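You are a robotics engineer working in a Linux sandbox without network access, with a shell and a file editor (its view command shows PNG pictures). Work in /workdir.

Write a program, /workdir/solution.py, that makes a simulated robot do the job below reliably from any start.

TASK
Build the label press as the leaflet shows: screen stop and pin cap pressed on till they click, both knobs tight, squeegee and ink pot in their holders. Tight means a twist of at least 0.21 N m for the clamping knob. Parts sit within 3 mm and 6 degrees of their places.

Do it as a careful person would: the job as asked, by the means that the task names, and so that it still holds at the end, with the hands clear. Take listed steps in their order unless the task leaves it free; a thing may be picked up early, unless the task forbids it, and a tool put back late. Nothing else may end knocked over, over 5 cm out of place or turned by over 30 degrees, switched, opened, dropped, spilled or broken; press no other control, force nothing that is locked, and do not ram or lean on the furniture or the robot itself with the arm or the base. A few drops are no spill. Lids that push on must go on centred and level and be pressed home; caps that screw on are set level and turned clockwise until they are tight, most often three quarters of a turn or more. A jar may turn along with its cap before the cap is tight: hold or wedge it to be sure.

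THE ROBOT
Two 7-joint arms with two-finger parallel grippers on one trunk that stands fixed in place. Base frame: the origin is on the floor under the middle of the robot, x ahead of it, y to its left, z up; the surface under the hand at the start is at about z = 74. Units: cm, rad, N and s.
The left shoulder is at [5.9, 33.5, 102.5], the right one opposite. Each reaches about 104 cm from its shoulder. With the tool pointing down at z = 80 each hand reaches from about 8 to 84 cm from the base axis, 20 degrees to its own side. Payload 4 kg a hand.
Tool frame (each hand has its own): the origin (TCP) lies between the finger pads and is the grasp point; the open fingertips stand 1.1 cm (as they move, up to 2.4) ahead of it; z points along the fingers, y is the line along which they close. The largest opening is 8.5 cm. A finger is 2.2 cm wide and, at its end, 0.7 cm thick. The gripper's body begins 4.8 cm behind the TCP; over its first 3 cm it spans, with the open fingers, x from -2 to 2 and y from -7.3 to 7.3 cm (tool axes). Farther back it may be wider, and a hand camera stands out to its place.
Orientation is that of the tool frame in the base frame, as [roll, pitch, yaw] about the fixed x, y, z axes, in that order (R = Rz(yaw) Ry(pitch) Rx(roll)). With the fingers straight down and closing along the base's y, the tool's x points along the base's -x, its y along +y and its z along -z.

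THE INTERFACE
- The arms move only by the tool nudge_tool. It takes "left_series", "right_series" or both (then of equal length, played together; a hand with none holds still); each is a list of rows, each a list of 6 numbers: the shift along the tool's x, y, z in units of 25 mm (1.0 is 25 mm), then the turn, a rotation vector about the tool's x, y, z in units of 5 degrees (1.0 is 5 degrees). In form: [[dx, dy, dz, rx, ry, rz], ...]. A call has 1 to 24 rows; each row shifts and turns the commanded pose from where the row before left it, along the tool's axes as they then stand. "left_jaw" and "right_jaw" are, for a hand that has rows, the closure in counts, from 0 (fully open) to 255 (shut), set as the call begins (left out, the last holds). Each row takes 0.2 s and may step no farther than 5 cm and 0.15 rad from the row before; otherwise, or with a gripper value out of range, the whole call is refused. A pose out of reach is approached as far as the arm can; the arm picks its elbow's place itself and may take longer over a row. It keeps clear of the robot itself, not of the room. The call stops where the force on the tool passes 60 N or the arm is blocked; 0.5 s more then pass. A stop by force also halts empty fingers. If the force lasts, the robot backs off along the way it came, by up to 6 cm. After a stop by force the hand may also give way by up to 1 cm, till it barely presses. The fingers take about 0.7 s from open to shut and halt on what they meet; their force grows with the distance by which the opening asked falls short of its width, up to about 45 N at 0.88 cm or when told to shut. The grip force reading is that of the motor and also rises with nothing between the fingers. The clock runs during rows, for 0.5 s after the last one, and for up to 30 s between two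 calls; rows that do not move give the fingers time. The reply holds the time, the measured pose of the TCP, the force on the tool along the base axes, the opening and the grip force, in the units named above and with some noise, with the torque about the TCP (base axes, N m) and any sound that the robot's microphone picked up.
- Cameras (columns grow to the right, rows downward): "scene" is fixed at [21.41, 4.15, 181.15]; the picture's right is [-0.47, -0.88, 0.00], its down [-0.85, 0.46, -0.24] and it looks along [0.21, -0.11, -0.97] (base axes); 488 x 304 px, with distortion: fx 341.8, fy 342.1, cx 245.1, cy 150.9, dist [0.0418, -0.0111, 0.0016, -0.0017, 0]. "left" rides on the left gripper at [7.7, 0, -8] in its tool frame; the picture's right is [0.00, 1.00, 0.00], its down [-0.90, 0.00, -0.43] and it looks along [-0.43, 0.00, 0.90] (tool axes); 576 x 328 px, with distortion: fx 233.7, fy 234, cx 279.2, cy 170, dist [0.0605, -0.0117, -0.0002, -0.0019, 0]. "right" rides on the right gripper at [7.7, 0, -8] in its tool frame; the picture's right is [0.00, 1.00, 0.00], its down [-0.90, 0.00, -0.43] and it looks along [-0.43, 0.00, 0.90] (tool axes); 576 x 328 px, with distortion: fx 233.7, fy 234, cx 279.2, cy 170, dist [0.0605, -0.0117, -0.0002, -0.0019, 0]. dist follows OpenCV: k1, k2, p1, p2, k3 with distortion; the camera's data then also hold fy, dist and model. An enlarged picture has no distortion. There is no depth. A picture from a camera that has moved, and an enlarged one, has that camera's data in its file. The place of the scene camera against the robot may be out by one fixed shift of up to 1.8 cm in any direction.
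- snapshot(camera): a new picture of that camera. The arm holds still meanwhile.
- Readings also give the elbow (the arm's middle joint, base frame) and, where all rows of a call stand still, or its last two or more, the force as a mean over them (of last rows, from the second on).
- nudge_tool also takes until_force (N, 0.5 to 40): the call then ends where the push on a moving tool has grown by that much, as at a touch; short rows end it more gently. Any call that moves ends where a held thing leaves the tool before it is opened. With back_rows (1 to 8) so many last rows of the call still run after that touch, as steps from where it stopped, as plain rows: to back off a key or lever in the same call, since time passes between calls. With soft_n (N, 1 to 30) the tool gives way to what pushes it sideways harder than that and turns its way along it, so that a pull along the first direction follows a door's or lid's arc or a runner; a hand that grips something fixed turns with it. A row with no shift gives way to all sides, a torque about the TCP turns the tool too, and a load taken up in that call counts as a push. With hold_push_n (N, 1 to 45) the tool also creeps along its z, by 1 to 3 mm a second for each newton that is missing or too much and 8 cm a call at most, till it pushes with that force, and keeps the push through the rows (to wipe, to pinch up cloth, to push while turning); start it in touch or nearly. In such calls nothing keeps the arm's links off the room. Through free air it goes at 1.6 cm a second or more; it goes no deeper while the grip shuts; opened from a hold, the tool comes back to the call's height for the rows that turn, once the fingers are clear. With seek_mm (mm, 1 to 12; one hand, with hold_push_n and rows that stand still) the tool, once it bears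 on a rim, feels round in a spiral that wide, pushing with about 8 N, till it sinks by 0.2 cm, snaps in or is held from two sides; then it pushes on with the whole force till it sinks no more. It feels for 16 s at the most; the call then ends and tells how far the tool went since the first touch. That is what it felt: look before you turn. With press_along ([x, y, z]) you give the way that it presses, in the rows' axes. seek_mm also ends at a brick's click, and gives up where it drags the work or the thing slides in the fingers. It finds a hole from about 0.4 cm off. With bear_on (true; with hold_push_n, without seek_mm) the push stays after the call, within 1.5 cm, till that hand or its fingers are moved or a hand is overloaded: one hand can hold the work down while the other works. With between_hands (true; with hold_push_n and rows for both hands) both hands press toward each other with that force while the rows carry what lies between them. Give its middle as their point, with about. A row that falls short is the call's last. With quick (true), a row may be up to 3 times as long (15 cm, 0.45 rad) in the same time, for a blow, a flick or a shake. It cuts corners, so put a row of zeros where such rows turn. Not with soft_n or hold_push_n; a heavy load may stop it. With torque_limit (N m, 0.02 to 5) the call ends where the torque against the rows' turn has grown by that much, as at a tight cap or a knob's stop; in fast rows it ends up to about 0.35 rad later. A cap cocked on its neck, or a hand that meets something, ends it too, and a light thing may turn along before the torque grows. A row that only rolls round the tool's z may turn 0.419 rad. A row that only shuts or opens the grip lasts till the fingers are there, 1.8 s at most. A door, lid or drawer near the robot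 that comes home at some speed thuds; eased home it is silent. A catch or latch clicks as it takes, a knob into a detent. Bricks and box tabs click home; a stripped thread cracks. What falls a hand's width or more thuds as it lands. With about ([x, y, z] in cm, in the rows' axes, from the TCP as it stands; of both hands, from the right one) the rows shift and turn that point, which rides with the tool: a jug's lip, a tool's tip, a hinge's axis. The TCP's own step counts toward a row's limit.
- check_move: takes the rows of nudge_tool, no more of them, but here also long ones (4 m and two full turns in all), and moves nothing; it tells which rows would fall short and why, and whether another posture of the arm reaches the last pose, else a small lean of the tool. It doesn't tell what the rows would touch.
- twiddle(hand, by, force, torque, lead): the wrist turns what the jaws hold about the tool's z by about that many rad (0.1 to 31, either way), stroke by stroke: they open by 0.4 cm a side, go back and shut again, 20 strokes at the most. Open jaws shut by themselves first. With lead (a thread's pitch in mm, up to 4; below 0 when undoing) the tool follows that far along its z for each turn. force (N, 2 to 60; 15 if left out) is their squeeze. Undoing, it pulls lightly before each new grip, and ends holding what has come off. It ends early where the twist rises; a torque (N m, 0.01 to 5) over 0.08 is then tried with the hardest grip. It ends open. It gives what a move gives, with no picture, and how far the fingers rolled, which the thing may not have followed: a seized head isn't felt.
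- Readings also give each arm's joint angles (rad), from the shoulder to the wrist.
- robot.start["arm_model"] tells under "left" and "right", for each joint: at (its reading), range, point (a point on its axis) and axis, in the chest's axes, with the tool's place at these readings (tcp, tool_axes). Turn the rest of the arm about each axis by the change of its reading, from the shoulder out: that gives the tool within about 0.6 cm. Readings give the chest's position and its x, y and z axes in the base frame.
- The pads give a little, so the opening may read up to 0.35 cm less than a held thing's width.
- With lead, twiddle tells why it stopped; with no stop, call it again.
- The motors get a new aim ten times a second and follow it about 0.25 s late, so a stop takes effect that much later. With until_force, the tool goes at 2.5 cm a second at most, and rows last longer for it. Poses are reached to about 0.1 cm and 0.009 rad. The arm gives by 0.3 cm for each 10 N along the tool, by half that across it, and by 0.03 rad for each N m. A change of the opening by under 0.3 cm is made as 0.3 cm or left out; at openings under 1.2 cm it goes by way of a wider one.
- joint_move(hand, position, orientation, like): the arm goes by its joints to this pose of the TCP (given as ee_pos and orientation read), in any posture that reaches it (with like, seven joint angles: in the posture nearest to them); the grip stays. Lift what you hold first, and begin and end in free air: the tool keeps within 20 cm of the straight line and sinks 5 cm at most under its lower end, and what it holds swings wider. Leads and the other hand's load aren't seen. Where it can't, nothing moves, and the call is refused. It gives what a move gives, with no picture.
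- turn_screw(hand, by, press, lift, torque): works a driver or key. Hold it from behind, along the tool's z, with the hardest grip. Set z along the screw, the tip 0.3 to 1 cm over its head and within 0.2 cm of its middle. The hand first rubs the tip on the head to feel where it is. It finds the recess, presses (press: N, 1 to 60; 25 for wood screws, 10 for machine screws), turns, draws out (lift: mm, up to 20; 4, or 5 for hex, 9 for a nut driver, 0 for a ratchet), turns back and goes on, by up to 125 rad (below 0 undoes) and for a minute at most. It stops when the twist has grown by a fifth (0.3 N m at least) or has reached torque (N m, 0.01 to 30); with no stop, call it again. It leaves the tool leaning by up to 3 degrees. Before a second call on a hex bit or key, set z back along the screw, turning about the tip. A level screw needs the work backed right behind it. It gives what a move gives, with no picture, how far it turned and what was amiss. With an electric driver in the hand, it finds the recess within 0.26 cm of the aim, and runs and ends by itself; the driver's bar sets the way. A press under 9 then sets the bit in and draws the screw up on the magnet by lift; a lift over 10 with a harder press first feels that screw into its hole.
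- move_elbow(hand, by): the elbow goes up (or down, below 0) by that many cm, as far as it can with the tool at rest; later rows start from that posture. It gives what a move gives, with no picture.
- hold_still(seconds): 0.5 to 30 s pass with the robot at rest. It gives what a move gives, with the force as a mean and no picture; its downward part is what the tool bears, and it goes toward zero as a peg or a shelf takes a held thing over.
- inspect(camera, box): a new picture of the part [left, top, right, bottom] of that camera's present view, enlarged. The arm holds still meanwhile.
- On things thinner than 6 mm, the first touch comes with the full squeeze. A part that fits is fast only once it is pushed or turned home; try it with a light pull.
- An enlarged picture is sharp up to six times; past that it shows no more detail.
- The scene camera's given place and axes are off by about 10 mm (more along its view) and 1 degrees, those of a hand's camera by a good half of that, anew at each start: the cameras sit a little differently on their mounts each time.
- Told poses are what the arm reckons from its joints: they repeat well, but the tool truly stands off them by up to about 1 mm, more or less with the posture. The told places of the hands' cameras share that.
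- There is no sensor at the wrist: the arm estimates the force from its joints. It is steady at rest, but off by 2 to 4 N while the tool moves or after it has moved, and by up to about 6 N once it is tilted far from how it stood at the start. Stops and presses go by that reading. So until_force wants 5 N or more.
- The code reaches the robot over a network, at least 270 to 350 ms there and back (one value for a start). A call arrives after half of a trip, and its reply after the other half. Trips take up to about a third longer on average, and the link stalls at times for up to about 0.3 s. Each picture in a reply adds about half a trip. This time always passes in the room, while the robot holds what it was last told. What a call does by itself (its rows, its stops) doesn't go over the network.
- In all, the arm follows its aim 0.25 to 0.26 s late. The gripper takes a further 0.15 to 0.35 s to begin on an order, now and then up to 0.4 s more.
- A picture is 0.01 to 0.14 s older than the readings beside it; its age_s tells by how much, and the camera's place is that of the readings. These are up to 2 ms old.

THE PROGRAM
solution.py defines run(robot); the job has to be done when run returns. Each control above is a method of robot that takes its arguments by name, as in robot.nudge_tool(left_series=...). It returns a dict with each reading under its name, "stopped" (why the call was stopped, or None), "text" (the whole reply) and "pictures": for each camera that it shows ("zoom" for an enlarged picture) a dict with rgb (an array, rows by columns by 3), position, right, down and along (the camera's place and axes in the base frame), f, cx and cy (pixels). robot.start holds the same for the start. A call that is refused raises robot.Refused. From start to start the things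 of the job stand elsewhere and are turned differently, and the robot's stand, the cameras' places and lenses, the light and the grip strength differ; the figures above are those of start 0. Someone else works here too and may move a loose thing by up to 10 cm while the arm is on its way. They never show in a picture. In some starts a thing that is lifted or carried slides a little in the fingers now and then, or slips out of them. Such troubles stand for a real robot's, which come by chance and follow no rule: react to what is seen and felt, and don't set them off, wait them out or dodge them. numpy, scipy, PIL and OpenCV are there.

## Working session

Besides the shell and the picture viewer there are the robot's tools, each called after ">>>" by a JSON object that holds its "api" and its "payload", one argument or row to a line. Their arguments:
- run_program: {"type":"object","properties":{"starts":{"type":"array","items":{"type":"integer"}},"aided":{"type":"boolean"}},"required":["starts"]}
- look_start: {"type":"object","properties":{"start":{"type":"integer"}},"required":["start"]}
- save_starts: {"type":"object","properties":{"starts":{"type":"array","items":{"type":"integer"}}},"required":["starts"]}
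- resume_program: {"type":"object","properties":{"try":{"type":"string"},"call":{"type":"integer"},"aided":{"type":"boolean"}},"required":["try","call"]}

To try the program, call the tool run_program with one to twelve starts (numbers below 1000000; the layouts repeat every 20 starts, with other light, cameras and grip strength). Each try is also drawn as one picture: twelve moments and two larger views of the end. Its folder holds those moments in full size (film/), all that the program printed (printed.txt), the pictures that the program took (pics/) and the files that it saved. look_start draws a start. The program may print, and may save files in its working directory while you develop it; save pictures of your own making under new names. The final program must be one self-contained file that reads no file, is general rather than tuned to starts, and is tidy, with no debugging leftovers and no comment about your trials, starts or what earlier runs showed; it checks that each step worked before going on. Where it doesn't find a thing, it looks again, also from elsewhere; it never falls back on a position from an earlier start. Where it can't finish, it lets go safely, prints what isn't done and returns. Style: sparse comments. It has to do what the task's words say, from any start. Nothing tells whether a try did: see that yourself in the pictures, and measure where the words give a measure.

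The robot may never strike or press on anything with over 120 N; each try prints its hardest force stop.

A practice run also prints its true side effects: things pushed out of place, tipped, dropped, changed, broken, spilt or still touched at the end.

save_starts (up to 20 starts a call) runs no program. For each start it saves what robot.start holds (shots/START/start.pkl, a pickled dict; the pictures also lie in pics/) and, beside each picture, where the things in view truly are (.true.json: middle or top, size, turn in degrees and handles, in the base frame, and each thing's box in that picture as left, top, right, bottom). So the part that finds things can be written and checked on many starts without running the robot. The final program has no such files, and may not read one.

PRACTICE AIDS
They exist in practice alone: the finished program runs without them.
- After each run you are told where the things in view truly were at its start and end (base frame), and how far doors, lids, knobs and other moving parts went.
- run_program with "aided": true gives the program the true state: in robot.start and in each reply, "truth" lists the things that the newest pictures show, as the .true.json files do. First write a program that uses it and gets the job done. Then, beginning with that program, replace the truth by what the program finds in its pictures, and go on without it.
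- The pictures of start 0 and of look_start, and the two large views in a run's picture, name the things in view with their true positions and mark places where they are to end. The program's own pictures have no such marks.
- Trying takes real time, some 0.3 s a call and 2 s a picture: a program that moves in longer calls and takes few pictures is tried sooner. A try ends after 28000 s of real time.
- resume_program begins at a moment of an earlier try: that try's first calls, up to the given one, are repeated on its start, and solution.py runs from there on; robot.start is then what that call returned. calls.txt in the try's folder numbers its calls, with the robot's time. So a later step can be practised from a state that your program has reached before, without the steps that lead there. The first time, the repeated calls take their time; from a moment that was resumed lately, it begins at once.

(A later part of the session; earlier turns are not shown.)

>>> {"api": "run_program", "payload": {
  "starts": [304,309,310,311,312,315,317,318,319,333,321,336],
  "aided": true
}}

```text
start 304: the program ran to its end; ended at 1509 s after 797 calls; force stops 0; side effects: none; picture: runs/029_start304/film.png
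truly, at the start (base frame, cm): press base middle [44.1, -18.8, 77.3], turned -92.0 degrees; platen post middle [32.8, 16.5, 76.0], turned -30.0 degrees; label platen middle [34.9, 2.0, 75.0], turned -94.0 degrees; hinge block middle [69.3, 2.6, 77.7], turned -30.0 degrees; hinge block middle [63.2, -23.2, 77.7], turned 74.0 degrees; press head middle [65.3, -47.3, 75.7], turned 41.0 degrees; hinge pin middle [61.4, 8.4, 76.4], turned 0.0 degrees; printing screen middle [43.9, -60.1, 74.7], turned -14.0 degrees; clamp bar middle [46.8, 15.6, 74.5], turned -135.0 degrees; squeegee middle [36.6, 24.3, 74.9], turned -74.0 degrees; white ink pot middle [60.3, 22.2, 76.0], turned -3.0 degrees; pin cap middle [63.9, -37.3, 75.0], turned 125.0 degrees; screen stop middle [49.3, 1.3, 74.9], turned -160.0 degrees; clamping knob middle [34.6, -37.0, 75.1], turned 30.0 degrees; clamping knob middle [53.4, -44.3, 75.1], turned 73.0 degrees; leaflet middle [84.2, -21.2, 87.3], turned -96.0 degrees
truly, at the end (base frame, cm): press base middle [44.1, -18.8, 77.3], turned -92.0 degrees; hinge block middle [54.4, -24.5, 78.4], turned -92.0 degrees; hinge block middle [54.8, -13.8, 78.4], turned -92.0 degrees; press head middle [52.6, -19.1, 80.9], turned -92.0 degrees; hinge pin middle [54.6, -18.8, 80.4], turned 179.0 degrees; printing screen middle [42.5, -18.8, 80.7], turned -91.0 degrees; clamp bar middle [51.2, -19.0, 80.9], turned -91.0 degrees; squeegee middle [39.4, -9.4, 77.9], turned 88.0 degrees; white ink pot middle [38.8, -27.6, 76.7], turned 98.0 degrees; pin cap middle [54.3, -26.5, 80.4], turned 178.0 degrees; clamping knob middle [51.3, -16.0, 82.6], turned 34.0 degrees; clamping knob middle [51.0, -22.0, 82.6], turned -123.0 degrees
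the platen slipped out of the fingers
the fingers met something on their way to the screen
the screen is no longer where it lay
The press is built.
# worst 0.22 screen stop unseen; platen post unseen; platen unseen; knob [-0.13  0.1  -0.15] t0 y0
# real 3043 s, waiting 2952 s; robot 1508 s

start 309: the program ran to its end; ended at 1496 s after 710 calls; force stops 0; side effects: none; picture: runs/029_start309/film.png
truly, at the start (base frame, cm): press base middle [37.5, -21.0, 77.3], turned -90.0 degrees; platen post middle [19.9, -30.7, 76.0], turned -5.0 degrees; label platen middle [27.1, 22.9, 75.0], turned 95.0 degrees; hinge block middle [28.5, 1.0, 77.7], turned -8.0 degrees; hinge block middle [57.0, -24.2, 77.7], turned -27.0 degrees; press head middle [60.2, -47.3, 75.7], turned 11.0 degrees; hinge pin middle [51.4, 8.4, 76.4], turned 0.0 degrees; printing screen middle [40.7, -56.6, 74.7], turned -24.0 degrees; clamp bar middle [25.4, 12.5, 74.5], turned -22.0 degrees; squeegee middle [40.3, 24.2, 74.9], turned -103.0 degrees; white ink pot middle [55.0, 21.6, 76.0], turned 118.0 degrees; pin cap middle [47.9, -38.6, 75.0], turned 106.0 degrees; screen stop middle [36.3, 15.1, 74.9], turned -55.0 degrees; clamping knob middle [55.0, -38.9, 75.1], turned 29.0 degrees; clamping knob middle [31.7, -38.2, 75.1], turned 83.0 degrees; leaflet middle [72.3, -18.9, 87.3], turned -88.0 degrees
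truly, at the end (base frame, cm): press base middle [37.5, -21.0, 77.3], turned -90.0 degrees; platen post middle [34.3, -21.0, 76.7], turned 90.0 degrees; hinge block middle [48.0, -15.6, 78.4], turned 90.0 degrees; hinge block middle [48.0, -26.4, 78.4], turned -90.0 degrees; press head middle [46.0, -21.0, 80.9], turned -90.0 degrees; hinge pin middle [48.0, -20.7, 80.4], turned -180.0 degrees; printing screen middle [35.9, -21.1, 80.7], turned -90.0 degrees; clamp bar middle [44.5, -20.9, 80.9], turned 90.0 degrees; squeegee middle [32.5, -11.7, 77.9], turned 90.0 degrees; white ink pot middle [32.4, -29.9, 76.7], turned 102.0 degrees; pin cap middle [48.0, -28.4, 80.4], turned -180.0 degrees; screen stop middle [26.8, -21.0, 77.4], turned 121.0 degrees; clamping knob middle [44.6, -18.0, 82.6], turned -111.0 degrees; clamping knob middle [44.6, -24.0, 82.6], turned -36.0 degrees
The press is built.
# worst 0.21 platen unseen
# real 2952 s, waiting 2874 s; robot 1496 s

start 310: the program ran to its end; ended at 1644 s after 841 calls; force stops 0; side effects: none; picture: runs/029_start310/film.png
truly, at the start (base frame, cm): press base middle [39.0, -28.1, 77.3], turned -89.0 degrees; platen post middle [49.8, 9.4, 76.0], turned -101.0 degrees; label platen middle [41.1, -4.0, 75.0], turned -117.0 degrees; hinge block middle [59.1, -35.7, 77.7], turned -27.0 degrees; hinge block middle [57.2, -44.9, 77.7], turned 82.0 degrees; press head middle [55.6, -63.2, 75.7], turned 74.0 degrees; hinge pin middle [51.4, -1.6, 76.4], turned 0.0 degrees; printing screen middle [31.9, -67.1, 74.7], turned 16.0 degrees; clamp bar middle [21.5, -16.8, 74.5], turned 98.0 degrees; squeegee middle [39.3, 8.2, 74.9], turned -61.0 degrees; white ink pot middle [21.9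, -7.0, 76.0], turned 134.0 degrees; pin cap middle [45.3, -47.7, 75.0], turned 76.0 degrees; screen stop middle [26.3, 7.4, 74.9], turned 144.0 degrees; clamping knob middle [35.5, -48.4, 75.1], turned 62.0 degrees; clamping knob middle [24.8, -49.4, 75.1], turned 57.0 degrees; leaflet middle [74.6, -24.6, 87.3], turned -93.0 degrees
truly, at the end (base frame, cm): press base middle [39.0, -28.1, 77.3], turned -89.0 degrees; platen post middle [35.9, -28.1, 76.7], turned 1.0 degrees; label platen middle [35.9, -28.1, 78.7], turned -89.0 degrees; hinge block middle [49.6, -33.4, 78.4], turned 91.0 degrees; hinge block middle [49.5, -22.7, 78.4], turned 90.0 degrees; press head middle [47.5, -28.1, 80.9], turned -90.0 degrees; hinge pin middle [49.5, -27.7, 80.4], turned 0.0 degrees; printing screen middle [37.5, -28.2, 80.7], turned -89.0 degrees; clamp bar middle [46.1, -28.0, 80.9], turned -89.0 degrees; squeegee middle [34.0, -18.9, 77.9], turned 91.0 degrees; white ink pot middle [34.1, -37.1, 76.7], turned 61.0 degrees; pin cap middle [49.5, -35.4, 80.5], turned 0.0 degrees; screen stop middle [28.3, -28.2, 77.4], turned 46.0 degrees; clamping knob middle [46.1, -31.1, 82.6], turned -176.0 degrees; clamping knob middle [46.1, -25.1, 82.6], turned 44.0 degrees
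the pin cap slipped out of the fingers
The press is built.
# worst 0.20 
# real 3013 s, waiting 2929 s; robot 1643 s

start 311: the program ran to its end; ended at 1518 s after 771 calls; force stops 0; side effects: none; picture: runs/029_start311/film.png
truly, at the start (base frame, cm): press base middle [45.5, -18.6, 77.3], turned -86.0 degrees; platen post middle [35.3, 2.5, 76.0], turned -176.0 degrees; label platen middle [37.1, 25.1, 75.0], turned -91.0 degrees; hinge block middle [48.8, -2.3, 77.7], turned 111.0 degrees; hinge block middle [64.3, -31.4, 77.7], turned -155.0 degrees; press head middle [65.2, -51.8, 75.7], turned 125.0 degrees; hinge pin middle [61.4, 13.4, 76.4], turned 0.0 degrees; printing screen middle [46.3, -46.6, 74.7], turned -90.0 degrees; clamp bar middle [76.1, 7.2, 74.5], turned -34.0 degrees; squeegee middle [58.8, 30.9, 74.9], turned -108.0 degrees; white ink pot middle [37.2, 10.1, 76.0], turned -127.0 degrees; pin cap middle [64.4, -25.4, 75.0], turned 92.0 degrees; screen stop middle [65.7, -9.3, 74.9], turned 153.0 degrees; clamping knob middle [43.4, -35.0, 75.1], turned 90.0 degrees; clamping knob middle [32.5, -50.2, 75.1], turned -111.0 degrees; leaflet middle [81.6, -23.2, 87.3], turned -88.0 degrees
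truly, at the end (base frame, cm): press base middle [45.5, -18.6, 77.3], turned -86.0 degrees; label platen middle [42.4, -18.8, 78.7], turned 94.0 degrees; hinge block middle [55.6, -12.5, 78.4], turned 94.0 degrees; hinge block middle [56.4, -23.2, 78.4], turned 95.0 degrees; press head middle [54.0, -18.1, 80.9], turned -85.0 degrees; hinge pin middle [56.0, -17.5, 80.4], turned 4.0 degrees; printing screen middle [44.0, -18.8, 80.7], turned -86.0 degrees; clamp bar middle [52.6, -18.1, 80.9], turned 94.0 degrees; squeegee middle [39.8, -9.7, 77.9], turned 95.0 degrees; white ink pot middle [41.2, -27.9, 76.7], turned -71.0 degrees; pin cap middle [56.5, -25.2, 80.4], turned 5.0 degrees; screen stop middle [34.9, -19.5, 77.4], turned -84.0 degrees; clamping knob middle [52.8, -21.2, 82.6], turned 47.0 degrees; clamping knob middle [52.3, -15.2, 82.6], turned -94.0 degrees
the pin cap lies otherwise than was thought
The press is built.
# worst 0.22 platen post unseen; pin cap [ 0.09 -0.05 -0.2 ] t0 y0
# real 2820 s, waiting 2737 s; robot 1517 s

start 312: the program ran to its end; ended at 1612 s after 810 calls; force stops 0; side effects: none; picture: runs/029_start312/film.png
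truly, at the start (base frame, cm): press base middle [44.6, -16.5, 77.3], turned -171.0 degrees; platen post middle [44.8, 11.7, 76.0], turned 64.0 degrees; label platen middle [49.1, 28.8, 75.0], turned 17.0 degrees; hinge block middle [52.1, 1.6, 77.7], turned 35.0 degrees; hinge block middle [30.1, -35.0, 77.7], turned 108.0 degrees; press head middle [54.0, -48.1, 75.7], turned 120.0 degrees; hinge pin middle [51.4, 13.4, 76.4], turned 0.0 degrees; printing screen middle [31.8, -60.8, 74.7], turned -159.0 degrees; clamp bar middle [23.3, 36.2, 74.5], turned 178.0 degrees; squeegee middle [33.8, 31.9, 74.9], turned -70.0 degrees; white ink pot middle [34.1, 21.8, 76.0], turned -58.0 degrees; pin cap middle [50.8, -35.0, 75.0], turned 75.0 degrees; screen stop middle [33.5, 38.7, 74.9], turned -172.0 degrees; clamping knob middle [56.6, -36.9, 75.1], turned 91.0 degrees; clamping knob middle [27.5, -21.0, 75.1], turned 80.0 degrees; leaflet middle [73.6, -6.9, 87.3], turned -89.0 degrees
truly, at the end (base frame, cm): press base middle [41.7, -16.5, 77.3], turned -172.0 degrees; hinge block middle [37.8, -27.7, 78.4], turned 8.0 degrees; hinge block middle [48.4, -26.2, 78.4], turned -173.0 degrees; press head middle [42.8, -25.0, 80.9], turned -173.0 degrees; hinge pin middle [43.5, -26.9, 80.4], turned -83.0 degrees; printing screen middle [41.5, -14.9, 80.7], turned -172.0 degrees; clamp bar middle [42.7, -23.5, 80.9], turned -172.0 degrees; squeegee middle [50.2, -10.3, 77.9], turned -172.0 degrees; white ink pot middle [32.3, -12.8, 76.7], turned 6.0 degrees; pin cap middle [35.9, -27.9, 80.5], turned -83.0 degrees; clamping knob middle [39.7, -23.9, 82.6], turned 98.0 degrees; clamping knob middle [45.6, -23.1, 82.6], turned 155.0 degrees
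the ink pot slipped out of the fingers
The press is built.
# worst 0.22 screen stop unseen; platen post unseen; platen unseen; hinge pin [-0.09  0.05 -0.2 ] t0 y0
# real 2994 s, waiting 2909 s; robot 1611 s

start 315: the program ran to its end; ended at 1487 s after 745 calls; force stops 0; side effects: none; picture: runs/029_start315/film.png
truly, at the start (base frame, cm): press base middle [39.5, -22.2, 77.3], turned -91.0 degrees; platen post middle [29.6, 19.9, 76.0], turned -86.0 degrees; label platen middle [39.7, 12.5, 75.0], turned -97.0 degrees; hinge block middle [46.1, -2.1, 77.7], turned -120.0 degrees; hinge block middle [59.5, -21.9, 77.7], turned 167.0 degrees; press head middle [74.9, -40.7, 75.7], turned -46.0 degrees; hinge pin middle [56.4, 8.4, 76.4], turned 0.0 degrees; printing screen middle [36.5, -51.5, 74.7], turned 180.0 degrees; clamp bar middle [61.6, -13.8, 74.5], turned 72.0 degrees; squeegee middle [56.1, 21.5, 74.9], turned -88.0 degrees; white ink pot middle [37.4, 4.3, 76.0], turned 113.0 degrees; pin cap middle [50.5, -39.0, 75.0], turned 82.0 degrees; screen stop middle [32.3, -5.1, 74.9], turned -154.0 degrees; clamping knob middle [50.8, -58.6, 75.1], turned -11.0 degrees; clamping knob middle [42.8, -38.1, 75.1], turned -115.0 degrees; leaflet middle [78.0, -8.9, 87.3], turned -84.0 degrees
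truly, at the end (base frame, cm): press base middle [39.5, -22.2, 77.3], turned -91.0 degrees; label platen middle [36.3, -22.1, 78.7], turned -91.0 degrees; hinge block middle [50.1, -17.0, 78.4], turned 89.0 degrees; hinge block middle [49.9, -27.7, 78.4], turned 89.0 degrees; press head middle [48.0, -22.4, 80.9], turned -91.0 degrees; hinge pin middle [50.0, -22.0, 80.4], turned 179.0 degrees; printing screen middle [37.9, -22.3, 80.7], turned -91.0 degrees; clamp bar middle [46.5, -22.4, 80.9], turned -91.0 degrees; squeegee middle [34.6, -12.8, 77.9], turned 89.0 degrees; white ink pot middle [34.4, -31.1, 76.7], turned -11.0 degrees; pin cap middle [49.8, -29.7, 80.4], turned 179.0 degrees; screen stop middle [28.8, -22.0, 77.4], turned 37.0 degrees; clamping knob middle [46.5, -25.4, 82.6], turned 37.0 degrees; clamping knob middle [46.6, -19.4, 82.6], turned -47.0 degrees
the platen post slipped out of the fingers
The press is built.
# worst 0.22 platen post unseen; pin cap [ 0.   -0.09 -0.2 ] t0 y0
# real 2944 s, waiting 2862 s; robot 1486 s

start 317: the program ran to its end; ended at 1484 s after 710 calls; force stops 0; side effects: none; picture: runs/029_start317/film.png
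truly, at the start (base frame, cm): press base middle [41.0, -13.4, 77.3], turned -89.0 degrees; platen post middle [58.8, 5.1, 76.0], turned -113.0 degrees; label platen middle [36.6, 22.7, 75.0], turned 13.0 degrees; hinge block middle [29.3, 8.1, 77.7], turned -169.0 degrees; hinge block middle [58.8, -1.5, 77.7], turned 39.0 degrees; press head middle [57.5, -36.8, 75.7], turned -10.0 degrees; hinge pin middle [56.4, 18.4, 76.4], turned 0.0 degrees; printing screen middle [38.6, -52.2, 74.7], turned 26.0 degrees; clamp bar middle [47.1, 23.4, 74.5], turned -28.0 degrees; squeegee middle [47.9, 33.5, 74.9], turned -94.0 degrees; white ink pot middle [33.8, 33.4, 76.0], turned -80.0 degrees; pin cap middle [58.4, -25.8, 75.0], turned 58.0 degrees; screen stop middle [58.6, 30.4, 74.9], turned 15.0 degrees; clamping knob middle [37.1, -31.8, 75.1], turned -154.0 degrees; clamping knob middle [45.3, -35.8, 75.1], turned -132.0 degrees; leaflet middle [75.1, -2.5, 87.3], turned -86.0 degrees
truly, at the end (base frame, cm): press base middle [40.9, -13.4, 77.3], turned -89.0 degrees; platen post middle [37.8, -13.5, 76.7], turned -89.0 degrees; label platen middle [37.8, -13.4, 78.7], turned -89.0 degrees; hinge block middle [51.5, -18.6, 78.4], turned -89.0 degrees; hinge block middle [51.4, -7.8, 78.4], turned -89.0 degrees; press head middle [49.5, -13.1, 80.9], turned -88.0 degrees; hinge pin middle [51.4, -12.7, 80.5], turned 1.0 degrees; printing screen middle [39.4, -13.5, 80.7], turned -88.0 degrees; clamp bar middle [48.0, -13.1, 80.9], turned 92.0 degrees; squeegee middle [35.8, -4.2, 77.9], turned 91.0 degrees; white ink pot middle [36.0, -22.3, 76.7], turned -47.0 degrees; pin cap middle [51.6, -20.5, 80.4], turned 1.0 degrees; screen stop middle [30.2, -13.6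, 77.4], turned 120.0 degrees; clamping knob middle [47.9, -10.2, 82.6], turned -102.0 degrees; clamping knob middle [48.1, -16.2, 82.6], turned -35.0 degrees
the pin cap lies otherwise than was thought
The press is built.
# worst 0.25 clamp bar [-0.16  0.1  -0.15] t0 y1; knob [-0.15  0.06 -0.15] t0 y0; knob [-0.15  0.14 -0.15] t0 y0
# real 2735 s, waiting 2648 s; robot 1483 s

start 318: the program ran to its end; ended at 1743 s after 871 calls; force stops 0; side effects: none; picture: runs/029_start318/film.png
truly, at the start (base frame, cm): press base middle [44.5, -20.8, 77.3], turned -89.0 degrees; platen post middle [28.1, -1.1, 76.0], turned 111.0 degrees; label platen middle [26.4, 6.6, 75.0], turned -77.0 degrees; hinge block middle [24.4, 15.4, 77.7], turned 30.0 degrees; hinge block middle [32.7, -36.9, 77.7], turned -76.0 degrees; press head middle [63.3, -49.3, 75.7], turned -93.0 degrees; hinge pin middle [51.4, 8.4, 76.4], turned 0.0 degrees; printing screen middle [39.9, -60.4, 74.7], turned -54.0 degrees; clamp bar middle [42.7, 13.7, 74.5], turned 131.0 degrees; squeegee middle [41.6, 24.1, 74.9], turned -97.0 degrees; white ink pot middle [54.4, 24.9, 76.0], turned 8.0 degrees; screen stop middle [25.1, -7.7, 74.9], turned 153.0 degrees; clamping knob middle [20.2, -37.6, 75.1], turned 153.0 degrees; clamping knob middle [54.9, -37.9, 75.1], turned -13.0 degrees; leaflet middle [74.7, -20.0, 87.3], turned -91.0 degrees
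truly, at the end (base frame, cm): press base middle [44.5, -20.8, 77.3], turned -89.0 degrees; hinge block middle [54.9, -15.4, 78.4], turned 90.0 degrees; hinge block middle [55.0, -26.2, 78.4], turned -89.0 degrees; press head middle [53.0, -20.9, 80.9], turned -90.0 degrees; hinge pin middle [55.0, -20.4, 80.5], turned -178.0 degrees; printing screen middle [42.9, -20.9, 80.7], turned -90.0 degrees; clamp bar middle [51.5, -20.9, 80.9], turned -90.0 degrees; squeegee middle [39.5, -11.6, 77.9], turned 91.0 degrees; white ink pot middle [39.5, -29.7, 76.7], turned 67.0 degrees; pin cap middle [55.0, -28.2, 80.5], turned -179.0 degrees; screen stop middle [33.8, -20.9, 77.4], turned 44.0 degrees; clamping knob middle [51.6, -23.9, 82.6], turned -102.0 degrees; clamping knob middle [51.5, -17.9, 82.6], turned 111.0 degrees
the pin cap lies otherwise than was thought
The press is built.
# worst 0.20 platen post unseen; platen unseen; squeegee [ 0.07  0.05 -0.1 ] t4 y0
# real 3233 s, waiting 3146 s; robot 1742 s

start 319: the program ran to its end; ended at 1669 s after 842 calls; force stops 0; side effects: none; picture: runs/029_start319/film.png
truly, at the start (base frame, cm): press base middle [37.7, -17.4, 77.3], turned -96.0 degrees; platen post middle [27.8, 22.2, 76.0], turned 90.0 degrees; label platen middle [24.9, 11.4, 75.0], turned -22.0 degrees; hinge block middle [54.7, -34.6, 77.7], turned 110.0 degrees; hinge block middle [35.2, -33.5, 77.7], turned -7.0 degrees; press head middle [62.2, -51.7, 75.7], turned 45.0 degrees; hinge pin middle [51.4, 13.4, 76.4], turned 0.0 degrees; printing screen middle [32.3, -56.3, 74.7], turned -117.0 degrees; clamp bar middle [44.0, 5.8, 74.5], turned 178.0 degrees; squeegee middle [44.6, 31.6, 74.9], turned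 -99.0 degrees; white ink pot middle [29.4, 30.4, 76.0], turned -164.0 degrees; pin cap middle [48.0, -37.3, 75.0], turned 77.0 degrees; screen stop middle [44.8, 22.4, 74.9], turned 0.0 degrees; clamping knob middle [38.7, -39.7, 75.1], turned 77.0 degrees; clamping knob middle [25.4, -34.5, 75.1], turned -69.0 degrees; leaflet middle [69.8, -17.9, 87.3], turned -89.0 degrees
truly, at the end (base frame, cm): press base middle [37.7, -17.4, 77.3], turned -96.0 degrees; label platen middle [34.5, -17.0, 78.7], turned -97.0 degrees; hinge block middle [47.5, -23.9, 78.4], turned 83.0 degrees; hinge block middle [48.8, -13.2, 78.4], turned -97.0 degrees; press head middle [46.2, -18.3, 80.9], turned -97.0 degrees; hinge pin middle [48.2, -18.1, 80.4], turned 173.0 degrees; printing screen middle [36.2, -17.2, 80.7], turned -96.0 degrees; clamp bar middle [44.7, -18.1, 80.9], turned 84.0 degrees; squeegee middle [33.8, -7.6, 77.9], turned 84.0 degrees; white ink pot middle [31.7, -25.7, 76.7], turned 89.0 degrees; pin cap middle [47.3, -25.8, 80.4], turned 173.0 degrees; screen stop middle [27.1, -16.2, 77.4], turned -101.0 degrees; clamping knob middle [45.1, -15.2, 82.6], turned -128.0 degrees; clamping knob middle [44.4, -21.1, 82.6], turned -108.0 degrees
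the screen stop slipped out of the fingers
the screen stop slipped out of the fingers
the screen slipped out of the fingers
The press is built.
# worst 0.25 platen post unseen; hinge pin [-0.15  0.01 -0.2 ] t0 y0; knob [-0.16  0.07 -0.15] t0 y0
# real 3062 s, waiting 2961 s; robot 1668 s

start 333: the program ran to its end; ended at 1472 s after 752 calls; force stops 0; side effects: none; picture: runs/029_start333/film.png
truly, at the start (base frame, cm): press base middle [48.3, -19.9, 77.3], turned -92.0 degrees; platen post middle [37.9, 14.8, 76.0], turned 174.0 degrees; label platen middle [52.9, 4.3, 75.0], turned -77.0 degrees; hinge block middle [68.0, -17.4, 77.7], turned 24.0 degrees; hinge block middle [65.9, -33.5, 77.7], turned -83.0 degrees; press head middle [70.5, -57.6, 75.7], turned -45.0 degrees; hinge pin middle [61.4, 8.4, 76.4], turned 0.0 degrees; printing screen middle [43.3, -67.4, 74.7], turned 146.0 degrees; clamp bar middle [36.0, -3.3, 74.5], turned 176.0 degrees; squeegee middle [49.0, 27.6, 74.9], turned -87.0 degrees; white ink pot middle [36.2, 3.2, 76.0], turned -156.0 degrees; pin cap middle [58.4, -36.3, 75.0], turned 112.0 degrees; screen stop middle [44.5, 15.2, 74.9], turned -55.0 degrees; clamping knob middle [46.5, -38.1, 75.1], turned 73.0 degrees; clamping knob middle [49.5, -46.4, 75.1], turned -22.0 degrees; leaflet middle [82.8, -25.5, 87.3], turned -94.0 degrees
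truly, at the end (base frame, cm): press base middle [48.3, -19.9, 77.3], turned -92.0 degrees; hinge block middle [59.0, -14.9, 78.4], turned 87.0 degrees; hinge block middle [58.5, -25.7, 78.4], turned -92.0 degrees; press head middle [56.8, -20.1, 80.9], turned -93.0 degrees; hinge pin middle [58.8, -19.8, 80.4], turned 177.0 degrees; printing screen middle [46.8, -19.8, 80.7], turned -92.0 degrees; clamp bar middle [55.4, -20.1, 80.9], turned 88.0 degrees; squeegee middle [43.6, -10.4, 77.9], turned 87.0 degrees; white ink pot middle [42.9, -28.5, 76.7], turned 161.0 degrees; pin cap middle [58.4, -27.6, 80.4], turned 177.0 degrees; clamping knob middle [55.5, -17.1, 82.6], turned -102.0 degrees; clamping knob middle [55.2, -23.0, 82.6], turned 176.0 degrees
the right arm was stopped: stopped in row 3 (right hand): the force on the tool changed by as much as was asked; the commanded pose now lies on the row's line, as far along as the tool got
The press is built.
# worst 0.26 screen stop unseen; platen post unseen; platen unseen; hinge pin [-0.09 -0.01 -0.2 ] t0 y0; pin cap [ 0.04 -0.17 -0.2 ] t0 y0; knob [-0.2  -0.01 -0.15] t0 y0
# real 2925 s, waiting 2843 s; robot 1471 s

start 321: the program ran to its end; ended at 1578 s after 781 calls; force stops 0; side effects: none; picture: runs/029_start321/film.png
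truly, at the start (base frame, cm): press base middle [37.4, -19.7, 77.3], turned -90.0 degrees; platen post middle [37.9, 20.5, 76.0], turned -9.0 degrees; label platen middle [25.5, 2.2, 75.0], turned 143.0 degrees; hinge block middle [41.9, 13.7, 77.7], turned 127.0 degrees; hinge block middle [60.4, -18.7, 77.7], turned -155.0 degrees; press head middle [51.3, -41.2, 75.7], turned -82.0 degrees; hinge pin middle [51.4, 13.4, 76.4], turned 0.0 degrees; printing screen middle [34.2, -47.3, 74.7], turned -91.0 degrees; clamp bar middle [28.4, 20.2, 74.5], turned 17.0 degrees; squeegee middle [48.1, 27.2, 74.9], turned -77.0 degrees; pin cap middle [33.7, -38.2, 75.0], turned 99.0 degrees; screen stop middle [64.7, 20.6, 74.9], turned -86.0 degrees; clamping knob middle [20.1, -12.7, 75.1], turned -20.0 degrees; clamping knob middle [20.9, -35.3, 75.1], turned 16.0 degrees; leaflet middle [74.4, -9.4, 87.3], turned -86.0 degrees
truly, at the end (base frame, cm): press base middle [37.4, -19.7, 77.3], turned -90.0 degrees; hinge block middle [47.9, -25.0, 78.4], turned -90.0 degrees; hinge block middle [47.9, -14.3, 78.4], turned 90.0 degrees; press head middle [45.9, -19.7, 80.9], turned -90.0 degrees; hinge pin middle [47.9, -19.3, 80.4], turned 0.0 degrees; printing screen middle [35.8, -19.8, 80.7], turned -89.0 degrees; clamp bar middle [44.4, -19.6, 80.9], turned -89.0 degrees; squeegee middle [32.4, -10.4, 77.9], turned 90.0 degrees; white ink pot middle [32.4, -28.5, 76.7], turned -6.0 degrees; pin cap middle [47.8, -27.0, 80.4], turned -1.0 degrees; screen stop middle [26.7, -19.7, 77.4], turned 22.0 degrees; clamping knob middle [44.5, -16.7, 82.6], turned -104.0 degrees; clamping knob middle [44.4, -22.7, 82.6], turned -36.0 degrees
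the fingers missed the knob
The press is built.
# worst 0.23 platen post unseen; platen unseen; pin cap [-0.05 -0.1  -0.2 ] t0 y0
# real 2949 s, waiting 2864 s; robot 1578 s

start 336: the program ran to its end; ended at 1556 s after 762 calls; force stops 0; side effects: none; picture: runs/029_start336/film.png
truly, at the start (base frame, cm): press base middle [42.5, -21.0, 77.3], turned -90.0 degrees; platen post middle [33.0, -4.5, 76.0], turned 89.0 degrees; label platen middle [32.2, 4.4, 75.0], turned 25.0 degrees; hinge block middle [50.3, 2.3, 77.7], turned 141.0 degrees; hinge block middle [57.9, -53.8, 77.7], turned -106.0 degrees; press head middle [32.1, -48.1, 75.7], turned -157.0 degrees; hinge pin middle [56.4, 8.4, 76.4], turned 0.0 degrees; printing screen middle [40.6, -60.9, 74.7], turned 87.0 degrees; clamp bar middle [63.7, -11.4, 74.5], turned -110.0 degrees; squeegee middle [40.3, 23.4, 74.9], turned -98.0 degrees; white ink pot middle [49.8, 17.8, 76.0], turned -5.0 degrees; pin cap middle [52.5, -38.3, 75.0], turned 102.0 degrees; screen stop middle [31.2, 25.4, 74.9], turned 72.0 degrees; clamping knob middle [26.3, -25.7, 75.1], turned -171.0 degrees; clamping knob middle [53.0, -45.8, 75.1], turned 72.0 degrees; leaflet middle [79.6, -17.9, 87.3], turned -94.0 degrees
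truly, at the end (base frame, cm): press base middle [42.5, -21.0, 77.3], turned -90.0 degrees; hinge block middle [53.0, -15.7, 78.4], turned 90.0 degrees; hinge block middle [53.0, -26.4, 78.4], turned -90.0 degrees; press head middle [51.0, -21.0, 80.9], turned -89.0 degrees; hinge pin middle [53.0, -20.6, 80.4], turned 179.0 degrees; printing screen middle [41.0, -21.0, 80.7], turned -90.0 degrees; clamp bar middle [49.6, -21.0, 80.9], turned -90.0 degrees; squeegee middle [37.6, -11.8, 77.9], turned 90.0 degrees; white ink pot middle [37.5, -29.8, 76.7], turned 145.0 degrees; pin cap middle [53.0, -28.3, 80.4], turned -180.0 degrees; clamping knob middle [49.6, -24.1, 82.6], turned -110.0 degrees; clamping knob middle [49.5, -18.1, 82.6], turned -180.0 degrees
the fingers missed the platen
The press is built.
# worst 0.21 screen stop unseen; platen post unseen; platen unseen
# real 2946 s, waiting 2860 s; robot 1555 s
```

```bash
cd /workdir && grep -h 'TRUE squeegee\|TRUE ink' runs/02[5-9]*/trace.txt | awk '{print $2,$(NF-1)}' | sort | uniq -c; for r in runs/029*; do echo -n "${r: -3}: "; awk '/^regard press head/{f=1} /^examine press head/{f=0} f&&/seek_mm/{printf "seek "} f&&/^short/{printf "%s ",$2} f&&/TOUCH/{printf "T "}' $r/trace.txt; echo; done; for p in '333:was stopped' '321:missed the knob' '336:missed the platen' '311:lies otherwise' '304:met something'; do echo "== $p"; grep -v -e ' insp ' -e ' snap ' runs/029_start${p%%:*}/trace.txt | grep -B7 -A1 "PRINT.*${p#*:}" | cut -c1-175; done
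```

```text
     59 ink 0
     29 squeegee 0
     14 squeegee 1
     11 squeegee 2
      2 squeegee 3
      4 squeegee 4
304: 0.05 
309: -0.07 
310: 0.0 
311: 0.01 
312: 0.01 
315: -0.06 
317: 0.01 
318: -0.0 
319: 0.05 
321: -0.01 
333: 0.0 
336: T 0.35 seek 0.14 
== 333:was stopped
 # 579 885.9 nudge r3 [55.34, -17.06, 85.14] F[1.0, -1.8, -0.9] w4.84 {'until_force': 12} 
 # 580 949.6 twidd r0 [55.5, -17.01, 85.1] F[2.0, -3.5, -1.4] w4.2 {'by': 16, 'torque': 0.35, 'lead': 0.8} fingers rolled: 16.005 | strokes: 6
 # 581 952.0 nudge r20 [55.45, -16.97, 85.05] F[3.6, -2.2, -1.1] w4.2 {'until_force': 12} right hand out of reach, approached as far as the arm can: row 4 (row 4: joint 7 at i
 # 582 1024.4 twidd r0 [55.63, -17.07, 84.87] F[2.3, -2.9, -2.2] w4.4 {'by': 16, 'torque': 0.35, 'lead': 0.8} fingers rolled: 15.359 | strokes: 6
 # 583 1026.4 nudge r19 [55.58, -17.05, 84.92] F[1.8, -3.4, -0.4] w4.4 {'until_force': 12} right hand out of reach, approached as far as the arm can: row 3 (row 3: joint 7 at 
 # 584 1045.0 twidd r0 [53.92, -15.12, 84.86] F[1.4, -1.0, -0.8] w0.0 {'by': 16, 'torque': 0.35, 'lead': 0.8} fingers rolled: 0.0 | strokes: 0 | stopped: the grip shut on noth
 # 585 1046.5 nudge r6 [53.86, -14.89, 84.94] F[1.6, -1.7, -2.4] w4.64 {'until_force': 12, 'right_jaw': 117} stopped in row 3 (right hand): TOUCH
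PRINT the right arm was stopped: stopped in row 3 (right hand): the force on the tool changed by as much as was asked; the commanded pose now lies on the row's line, as far al
CHECKPOINT 585
== 321:missed the knob
 # 577 1103.1 nudge l9 [20.93, -35.38, 84.49] F[-1.6, 0.5, 0.6] w8.51 {'left_jaw': 0} 
relook knob [ 0.19 -0.02 0. -0. -0. -0. ] 0.7 0.89 0.63
 # 580 1105.7 nudge l3 [21.12, -35.47, 80.38] F[-0.3, -0.6, 0.6] w5.43 {'left_jaw': 93} 
 # 581 1107.7 nudge l1 [21.02, -35.41, 77.47] F[-0.9, 2.1, 1.5] w5.43 {'until_force': 9} 
 # 582 1109.5 nudge l1 [21.11, -35.43, 77.52] F[-0.6, 0.3, 0.2] w0.0 {'left_jaw': 255} 
 # 583 1111.4 nudge l1 [21.1, -35.43, 77.52] F[-0.6, 0.3, 0.2] w5.4 {'left_jaw': 93} 
 # 584 1112.7 nudge l2 [21.02, -35.45, 84.5] F[-0.8, -0.7, -0.9] w5.4 
PRINT the fingers missed the knob
CHECKPOINT 584
== 336:missed the platen
 # 211 367.6 nudge l20 [32.14, 4.35, 83.68] F[-1.8, -1.0, 1.1] w8.46 {'left_jaw': 0} 
relook platen [-0.07 0.08 0. 0. 0. 0. ] 0.95 0.99 0.93
 # 214 370.3 nudge l3 [32.23, 4.42, 79.86] F[-1.4, 0.4, 1.2] w8.0 {'left_jaw': 15} 
 # 215 372.4 nudge l1 [32.15, 4.4, 76.53] F[-2.5, -0.4, 1.4] w8.0 {'until_force': 9} 
 # 216 374.5 nudge l1 [32.16, 4.41, 76.52] F[-2.5, -0.4, 1.4] w0.0 {'left_jaw': 255} 
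 # 217 376.6 nudge l1 [32.16, 4.4, 76.53] F[-2.5, -0.3, 1.5] w8.03 {'left_jaw': 15} 
 # 218 378.0 nudge l2 [32.18, 4.38, 83.59] F[-3.4, -2.0, -0.2] w8.03 
PRINT the fingers missed the platen
CHECKPOINT 218
== 311:lies otherwise
centre pin [0.01 0.08]
CHECKPOINT 426
plan pin cap False [ 0 32] [ 0 96] [ inf 1.42]
 # 428 check right hand would fall short: row 6, 7 (row 6: joint 7 at its end (1 is at the shoulder); short by 0.8 cm and 0.227 rad; another posture of the arm reaches the las
 # 430 680.1 nudge r8 [64.38, -24.99, 83.99] F[-0.9, -2.1, -3.8] w8.47 {'right_jaw': 0} 
relook pin cap [ 0.08 -0.11 0. 0. -0. -0. ] 0.55 0.63 0.44
mouth 2.16 0.49 0.41
PRINT the pin cap lies otherwise than was thought
plan pin cap False [ 0 32] [ 0 96] [ inf 1.06]
== 304:met something
CHECKPOINT 509
plan screen False [0 6] [10 12] [inf 0.]
 # 513 792.5 nudge r10 [39.05, -59.39, 83.98] F[-1.6, -0.6, -1.3] w8.53 {'right_jaw': 0} 
relook screen [-0.2 -0.08 -0.01 0. 0. -0. ] 0.74 0.77 0.65
 # 516 795.4 nudge r3 [38.75, -59.29, 79.43] F[-1.9, -2.1, -1.3] w4.0 {'right_jaw': 135} 
 # 517 797.3 nudge r1 [38.82, -59.3, 77.09] F[-2.5, -0.9, 6.2] w4.05 {'until_force': 9} 
 # 518 798.5 nudge r2 [38.81, -59.36, 83.84] F[-0.3, -1.3, -0.2] w4.0 
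PRINT the fingers met something on their way to the screen
CHECKPOINT 518
```

```bash
cd /workdir && grep -l crack runs/02*/trace.txt | head; grep -c 'joint 7 at' runs/029*/trace.txt | tr '\n' ' ' | sed 's#runs/029_start##g;s#/trace.txt##g'; echo; grep -h -A1 ' twidd ' runs/02[89]*/trace.txt | grep ' nudge ' | grep until_force | awk '{n=substr($5,2); k=(index($0,"out of reach")>0); print int(n/4)*4,k}' | sort -n | uniq -c | tr '\n' ';'; echo; grep -v -e ' insp ' -e ' snap ' runs/029_start333/trace.txt | grep -A16 'CHECKPOINT 585' | cut -c1-220; grep -h ' twidd \|torque_limit' runs/029_start309/trace.txt | cut -c1-260
```

```text
304:7 309:1 310:2 311:9 312:6 315:0 317:2 318:5 319:1 321:1 333:3 336:6 
     21 0 0;     30 4 0;     18 8 0;     17 12 0;     13 16 0;      9 16 1;      7 20 0;     34 20 1;
CHECKPOINT 585
 # 588 1048.4 nudge r2 [55.31, -16.98, 90.09] F[1.2, -3.1, -2.0] w8.52 {'right_jaw': 0} 
 # 589 1050.4 move_ r0 [55.27, -16.91, 90.09] F[2.1, -2.4, -2.1] w8.52 {'by': 9.83} 
register [ 0.031 0.075 0.043 0.003 -0. -0.001] 0.61 615
head [ 0.018 0.057 0.012 -0. 0.001 0.002] 0.62 284
 # 593 1053.3 nudge r3 [55.41, -17.06, 87.64] F[3.8, -1.3, -0.9] w4.84 {'right_jaw': 111} 
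 # 594 1055.1 nudge r3 [55.47, -17.04, 85.14] F[2.1, -2.9, -1.1] w4.84 {'until_force': 12} 
 # 595 1072.8 twidd r0 [55.63, -17.02, 85.13] F[1.8, -3.8, -1.6] w4.24 {'by': 16, 'torque': 0.35, 'lead': 0.8} fingers rolled: 2.478 | strokes: 3 | stopped: the twist at the wrist rose to the torque asked for
 # 596 1076.2 nudge r13 [55.55, -17.08, 85.13] F[3.3, -2.1, -0.3] w4.64 {'until_force': 12, 'right_jaw': 117} 
 # 597 1078.1 nudge r1 [55.53, -17.12, 85.15] F[2.4, -3.8, 0.5] w2.88 {'right_jaw': 255} 
 # 598 1081.7 nudge r12 [55.56, -17.06, 85.14] F[2.4, -3.8, 0.2] w2.88 {'torque_limit': 0.45} stopped in row 9 (right hand): the torque grew by the amount asked; the commanded pose is now the measured one
 # 599 1083.1 nudge r1 [55.56, -17.06, 85.14] F[1.6, -4.1, 0.3] w4.64 {'right_jaw': 117} 
 # 600 1084.5 nudge r3 [55.54, -17.1, 92.22] F[3.2, -3.1, -1.6] w4.64 
 # 601 1086.1 nudge r1 [55.56, -17.11, 92.18] F[2.9, -3.0, -1.4] w8.52 {'right_jaw': 0} 
register [ 0.015 0.023 0.028 0.001 -0.001 -0.001] 0.66 422
head [ 0.012 -0.002 0.013 0. 0.001 -0.012] 0.63 158
examine knob [-0.048 0.147 -0.044 0.001 0.01 -0. ] 0.43 183 0.4 0
 # 534 905.8 twidd r0 [44.56, -17.89, 85.78] F[-0.5, 0.2, -1.1] w4.22 {'by': 6, 'torque': 0.35, 'lead': 0.8} fingers rolled: 6.004 | strokes: 4
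 # 554 992.1 twidd r0 [44.6, -17.87, 84.95] F[-1.0, 0.7, -0.9] w4.22 {'by': 16, 'torque': 0.35, 'lead': 0.8} fingers rolled: 16.005 | strokes: 6
 # 556 1055.7 twidd r0 [44.54, -17.97, 84.83] F[-0.9, 0.9, -1.3] w4.22 {'by': 16, 'torque': 0.35, 'lead': 0.8} fingers rolled: 12.217 | strokes: 5
 # 558 1096.6 twidd r0 [44.61, -18.01, 84.9] F[0.0, 0.9, -0.9] w4.22 {'by': 16, 'torque': 0.35, 'lead': 0.8} fingers rolled: 3.91 | strokes: 4 | stopped: the twist at the wrist rose to the torque asked for
 # 561 1102.6 nudge r12 [44.57, -17.91, 85.23] F[0.3, 0.5, -1.5] w2.84 {'torque_limit': 0.45} stopped in row 4 (right hand): the torque grew by the amount asked; the commanded pose is now the measured one
 # 591 1167.0 twidd r0 [44.49, -23.83, 85.54] F[-0.1, 0.3, 0.2] w4.22 {'by': 6, 'torque': 0.35, 'lead': 0.8} fingers rolled: 6.004 | strokes: 3
 # 606 1246.5 twidd r0 [44.5, -23.93, 84.9] F[-0.9, 0.9, -1.1] w4.22 {'by': 16, 'torque': 0.35, 'lead': 0.8} fingers rolled: 15.882 | strokes: 6
 # 608 1309.9 twidd r0 [44.49, -24.03, 84.89] F[-1.4, 1.7, -1.5] w4.19 {'by': 16, 'torque': 0.35, 'lead': 0.8} fingers rolled: 12.217 | strokes: 5
 # 610 1351.1 twidd r0 [44.4, -23.96, 85.08] F[-1.0, 1.4, -1.2] w4.32 {'by': 16, 'torque': 0.35, 'lead': 0.8} fingers rolled: 3.91 | strokes: 4 | stopped: the twist at the wrist rose to the torque asked for
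 # 613 1356.2 nudge r12 [44.37, -23.84, 85.11] F[0.9, 1.1, 0.9] w2.87 {'torque_limit': 0.45} stopped in row 4 (right hand): the torque grew by the amount asked; the commanded pose is now the measured one
```

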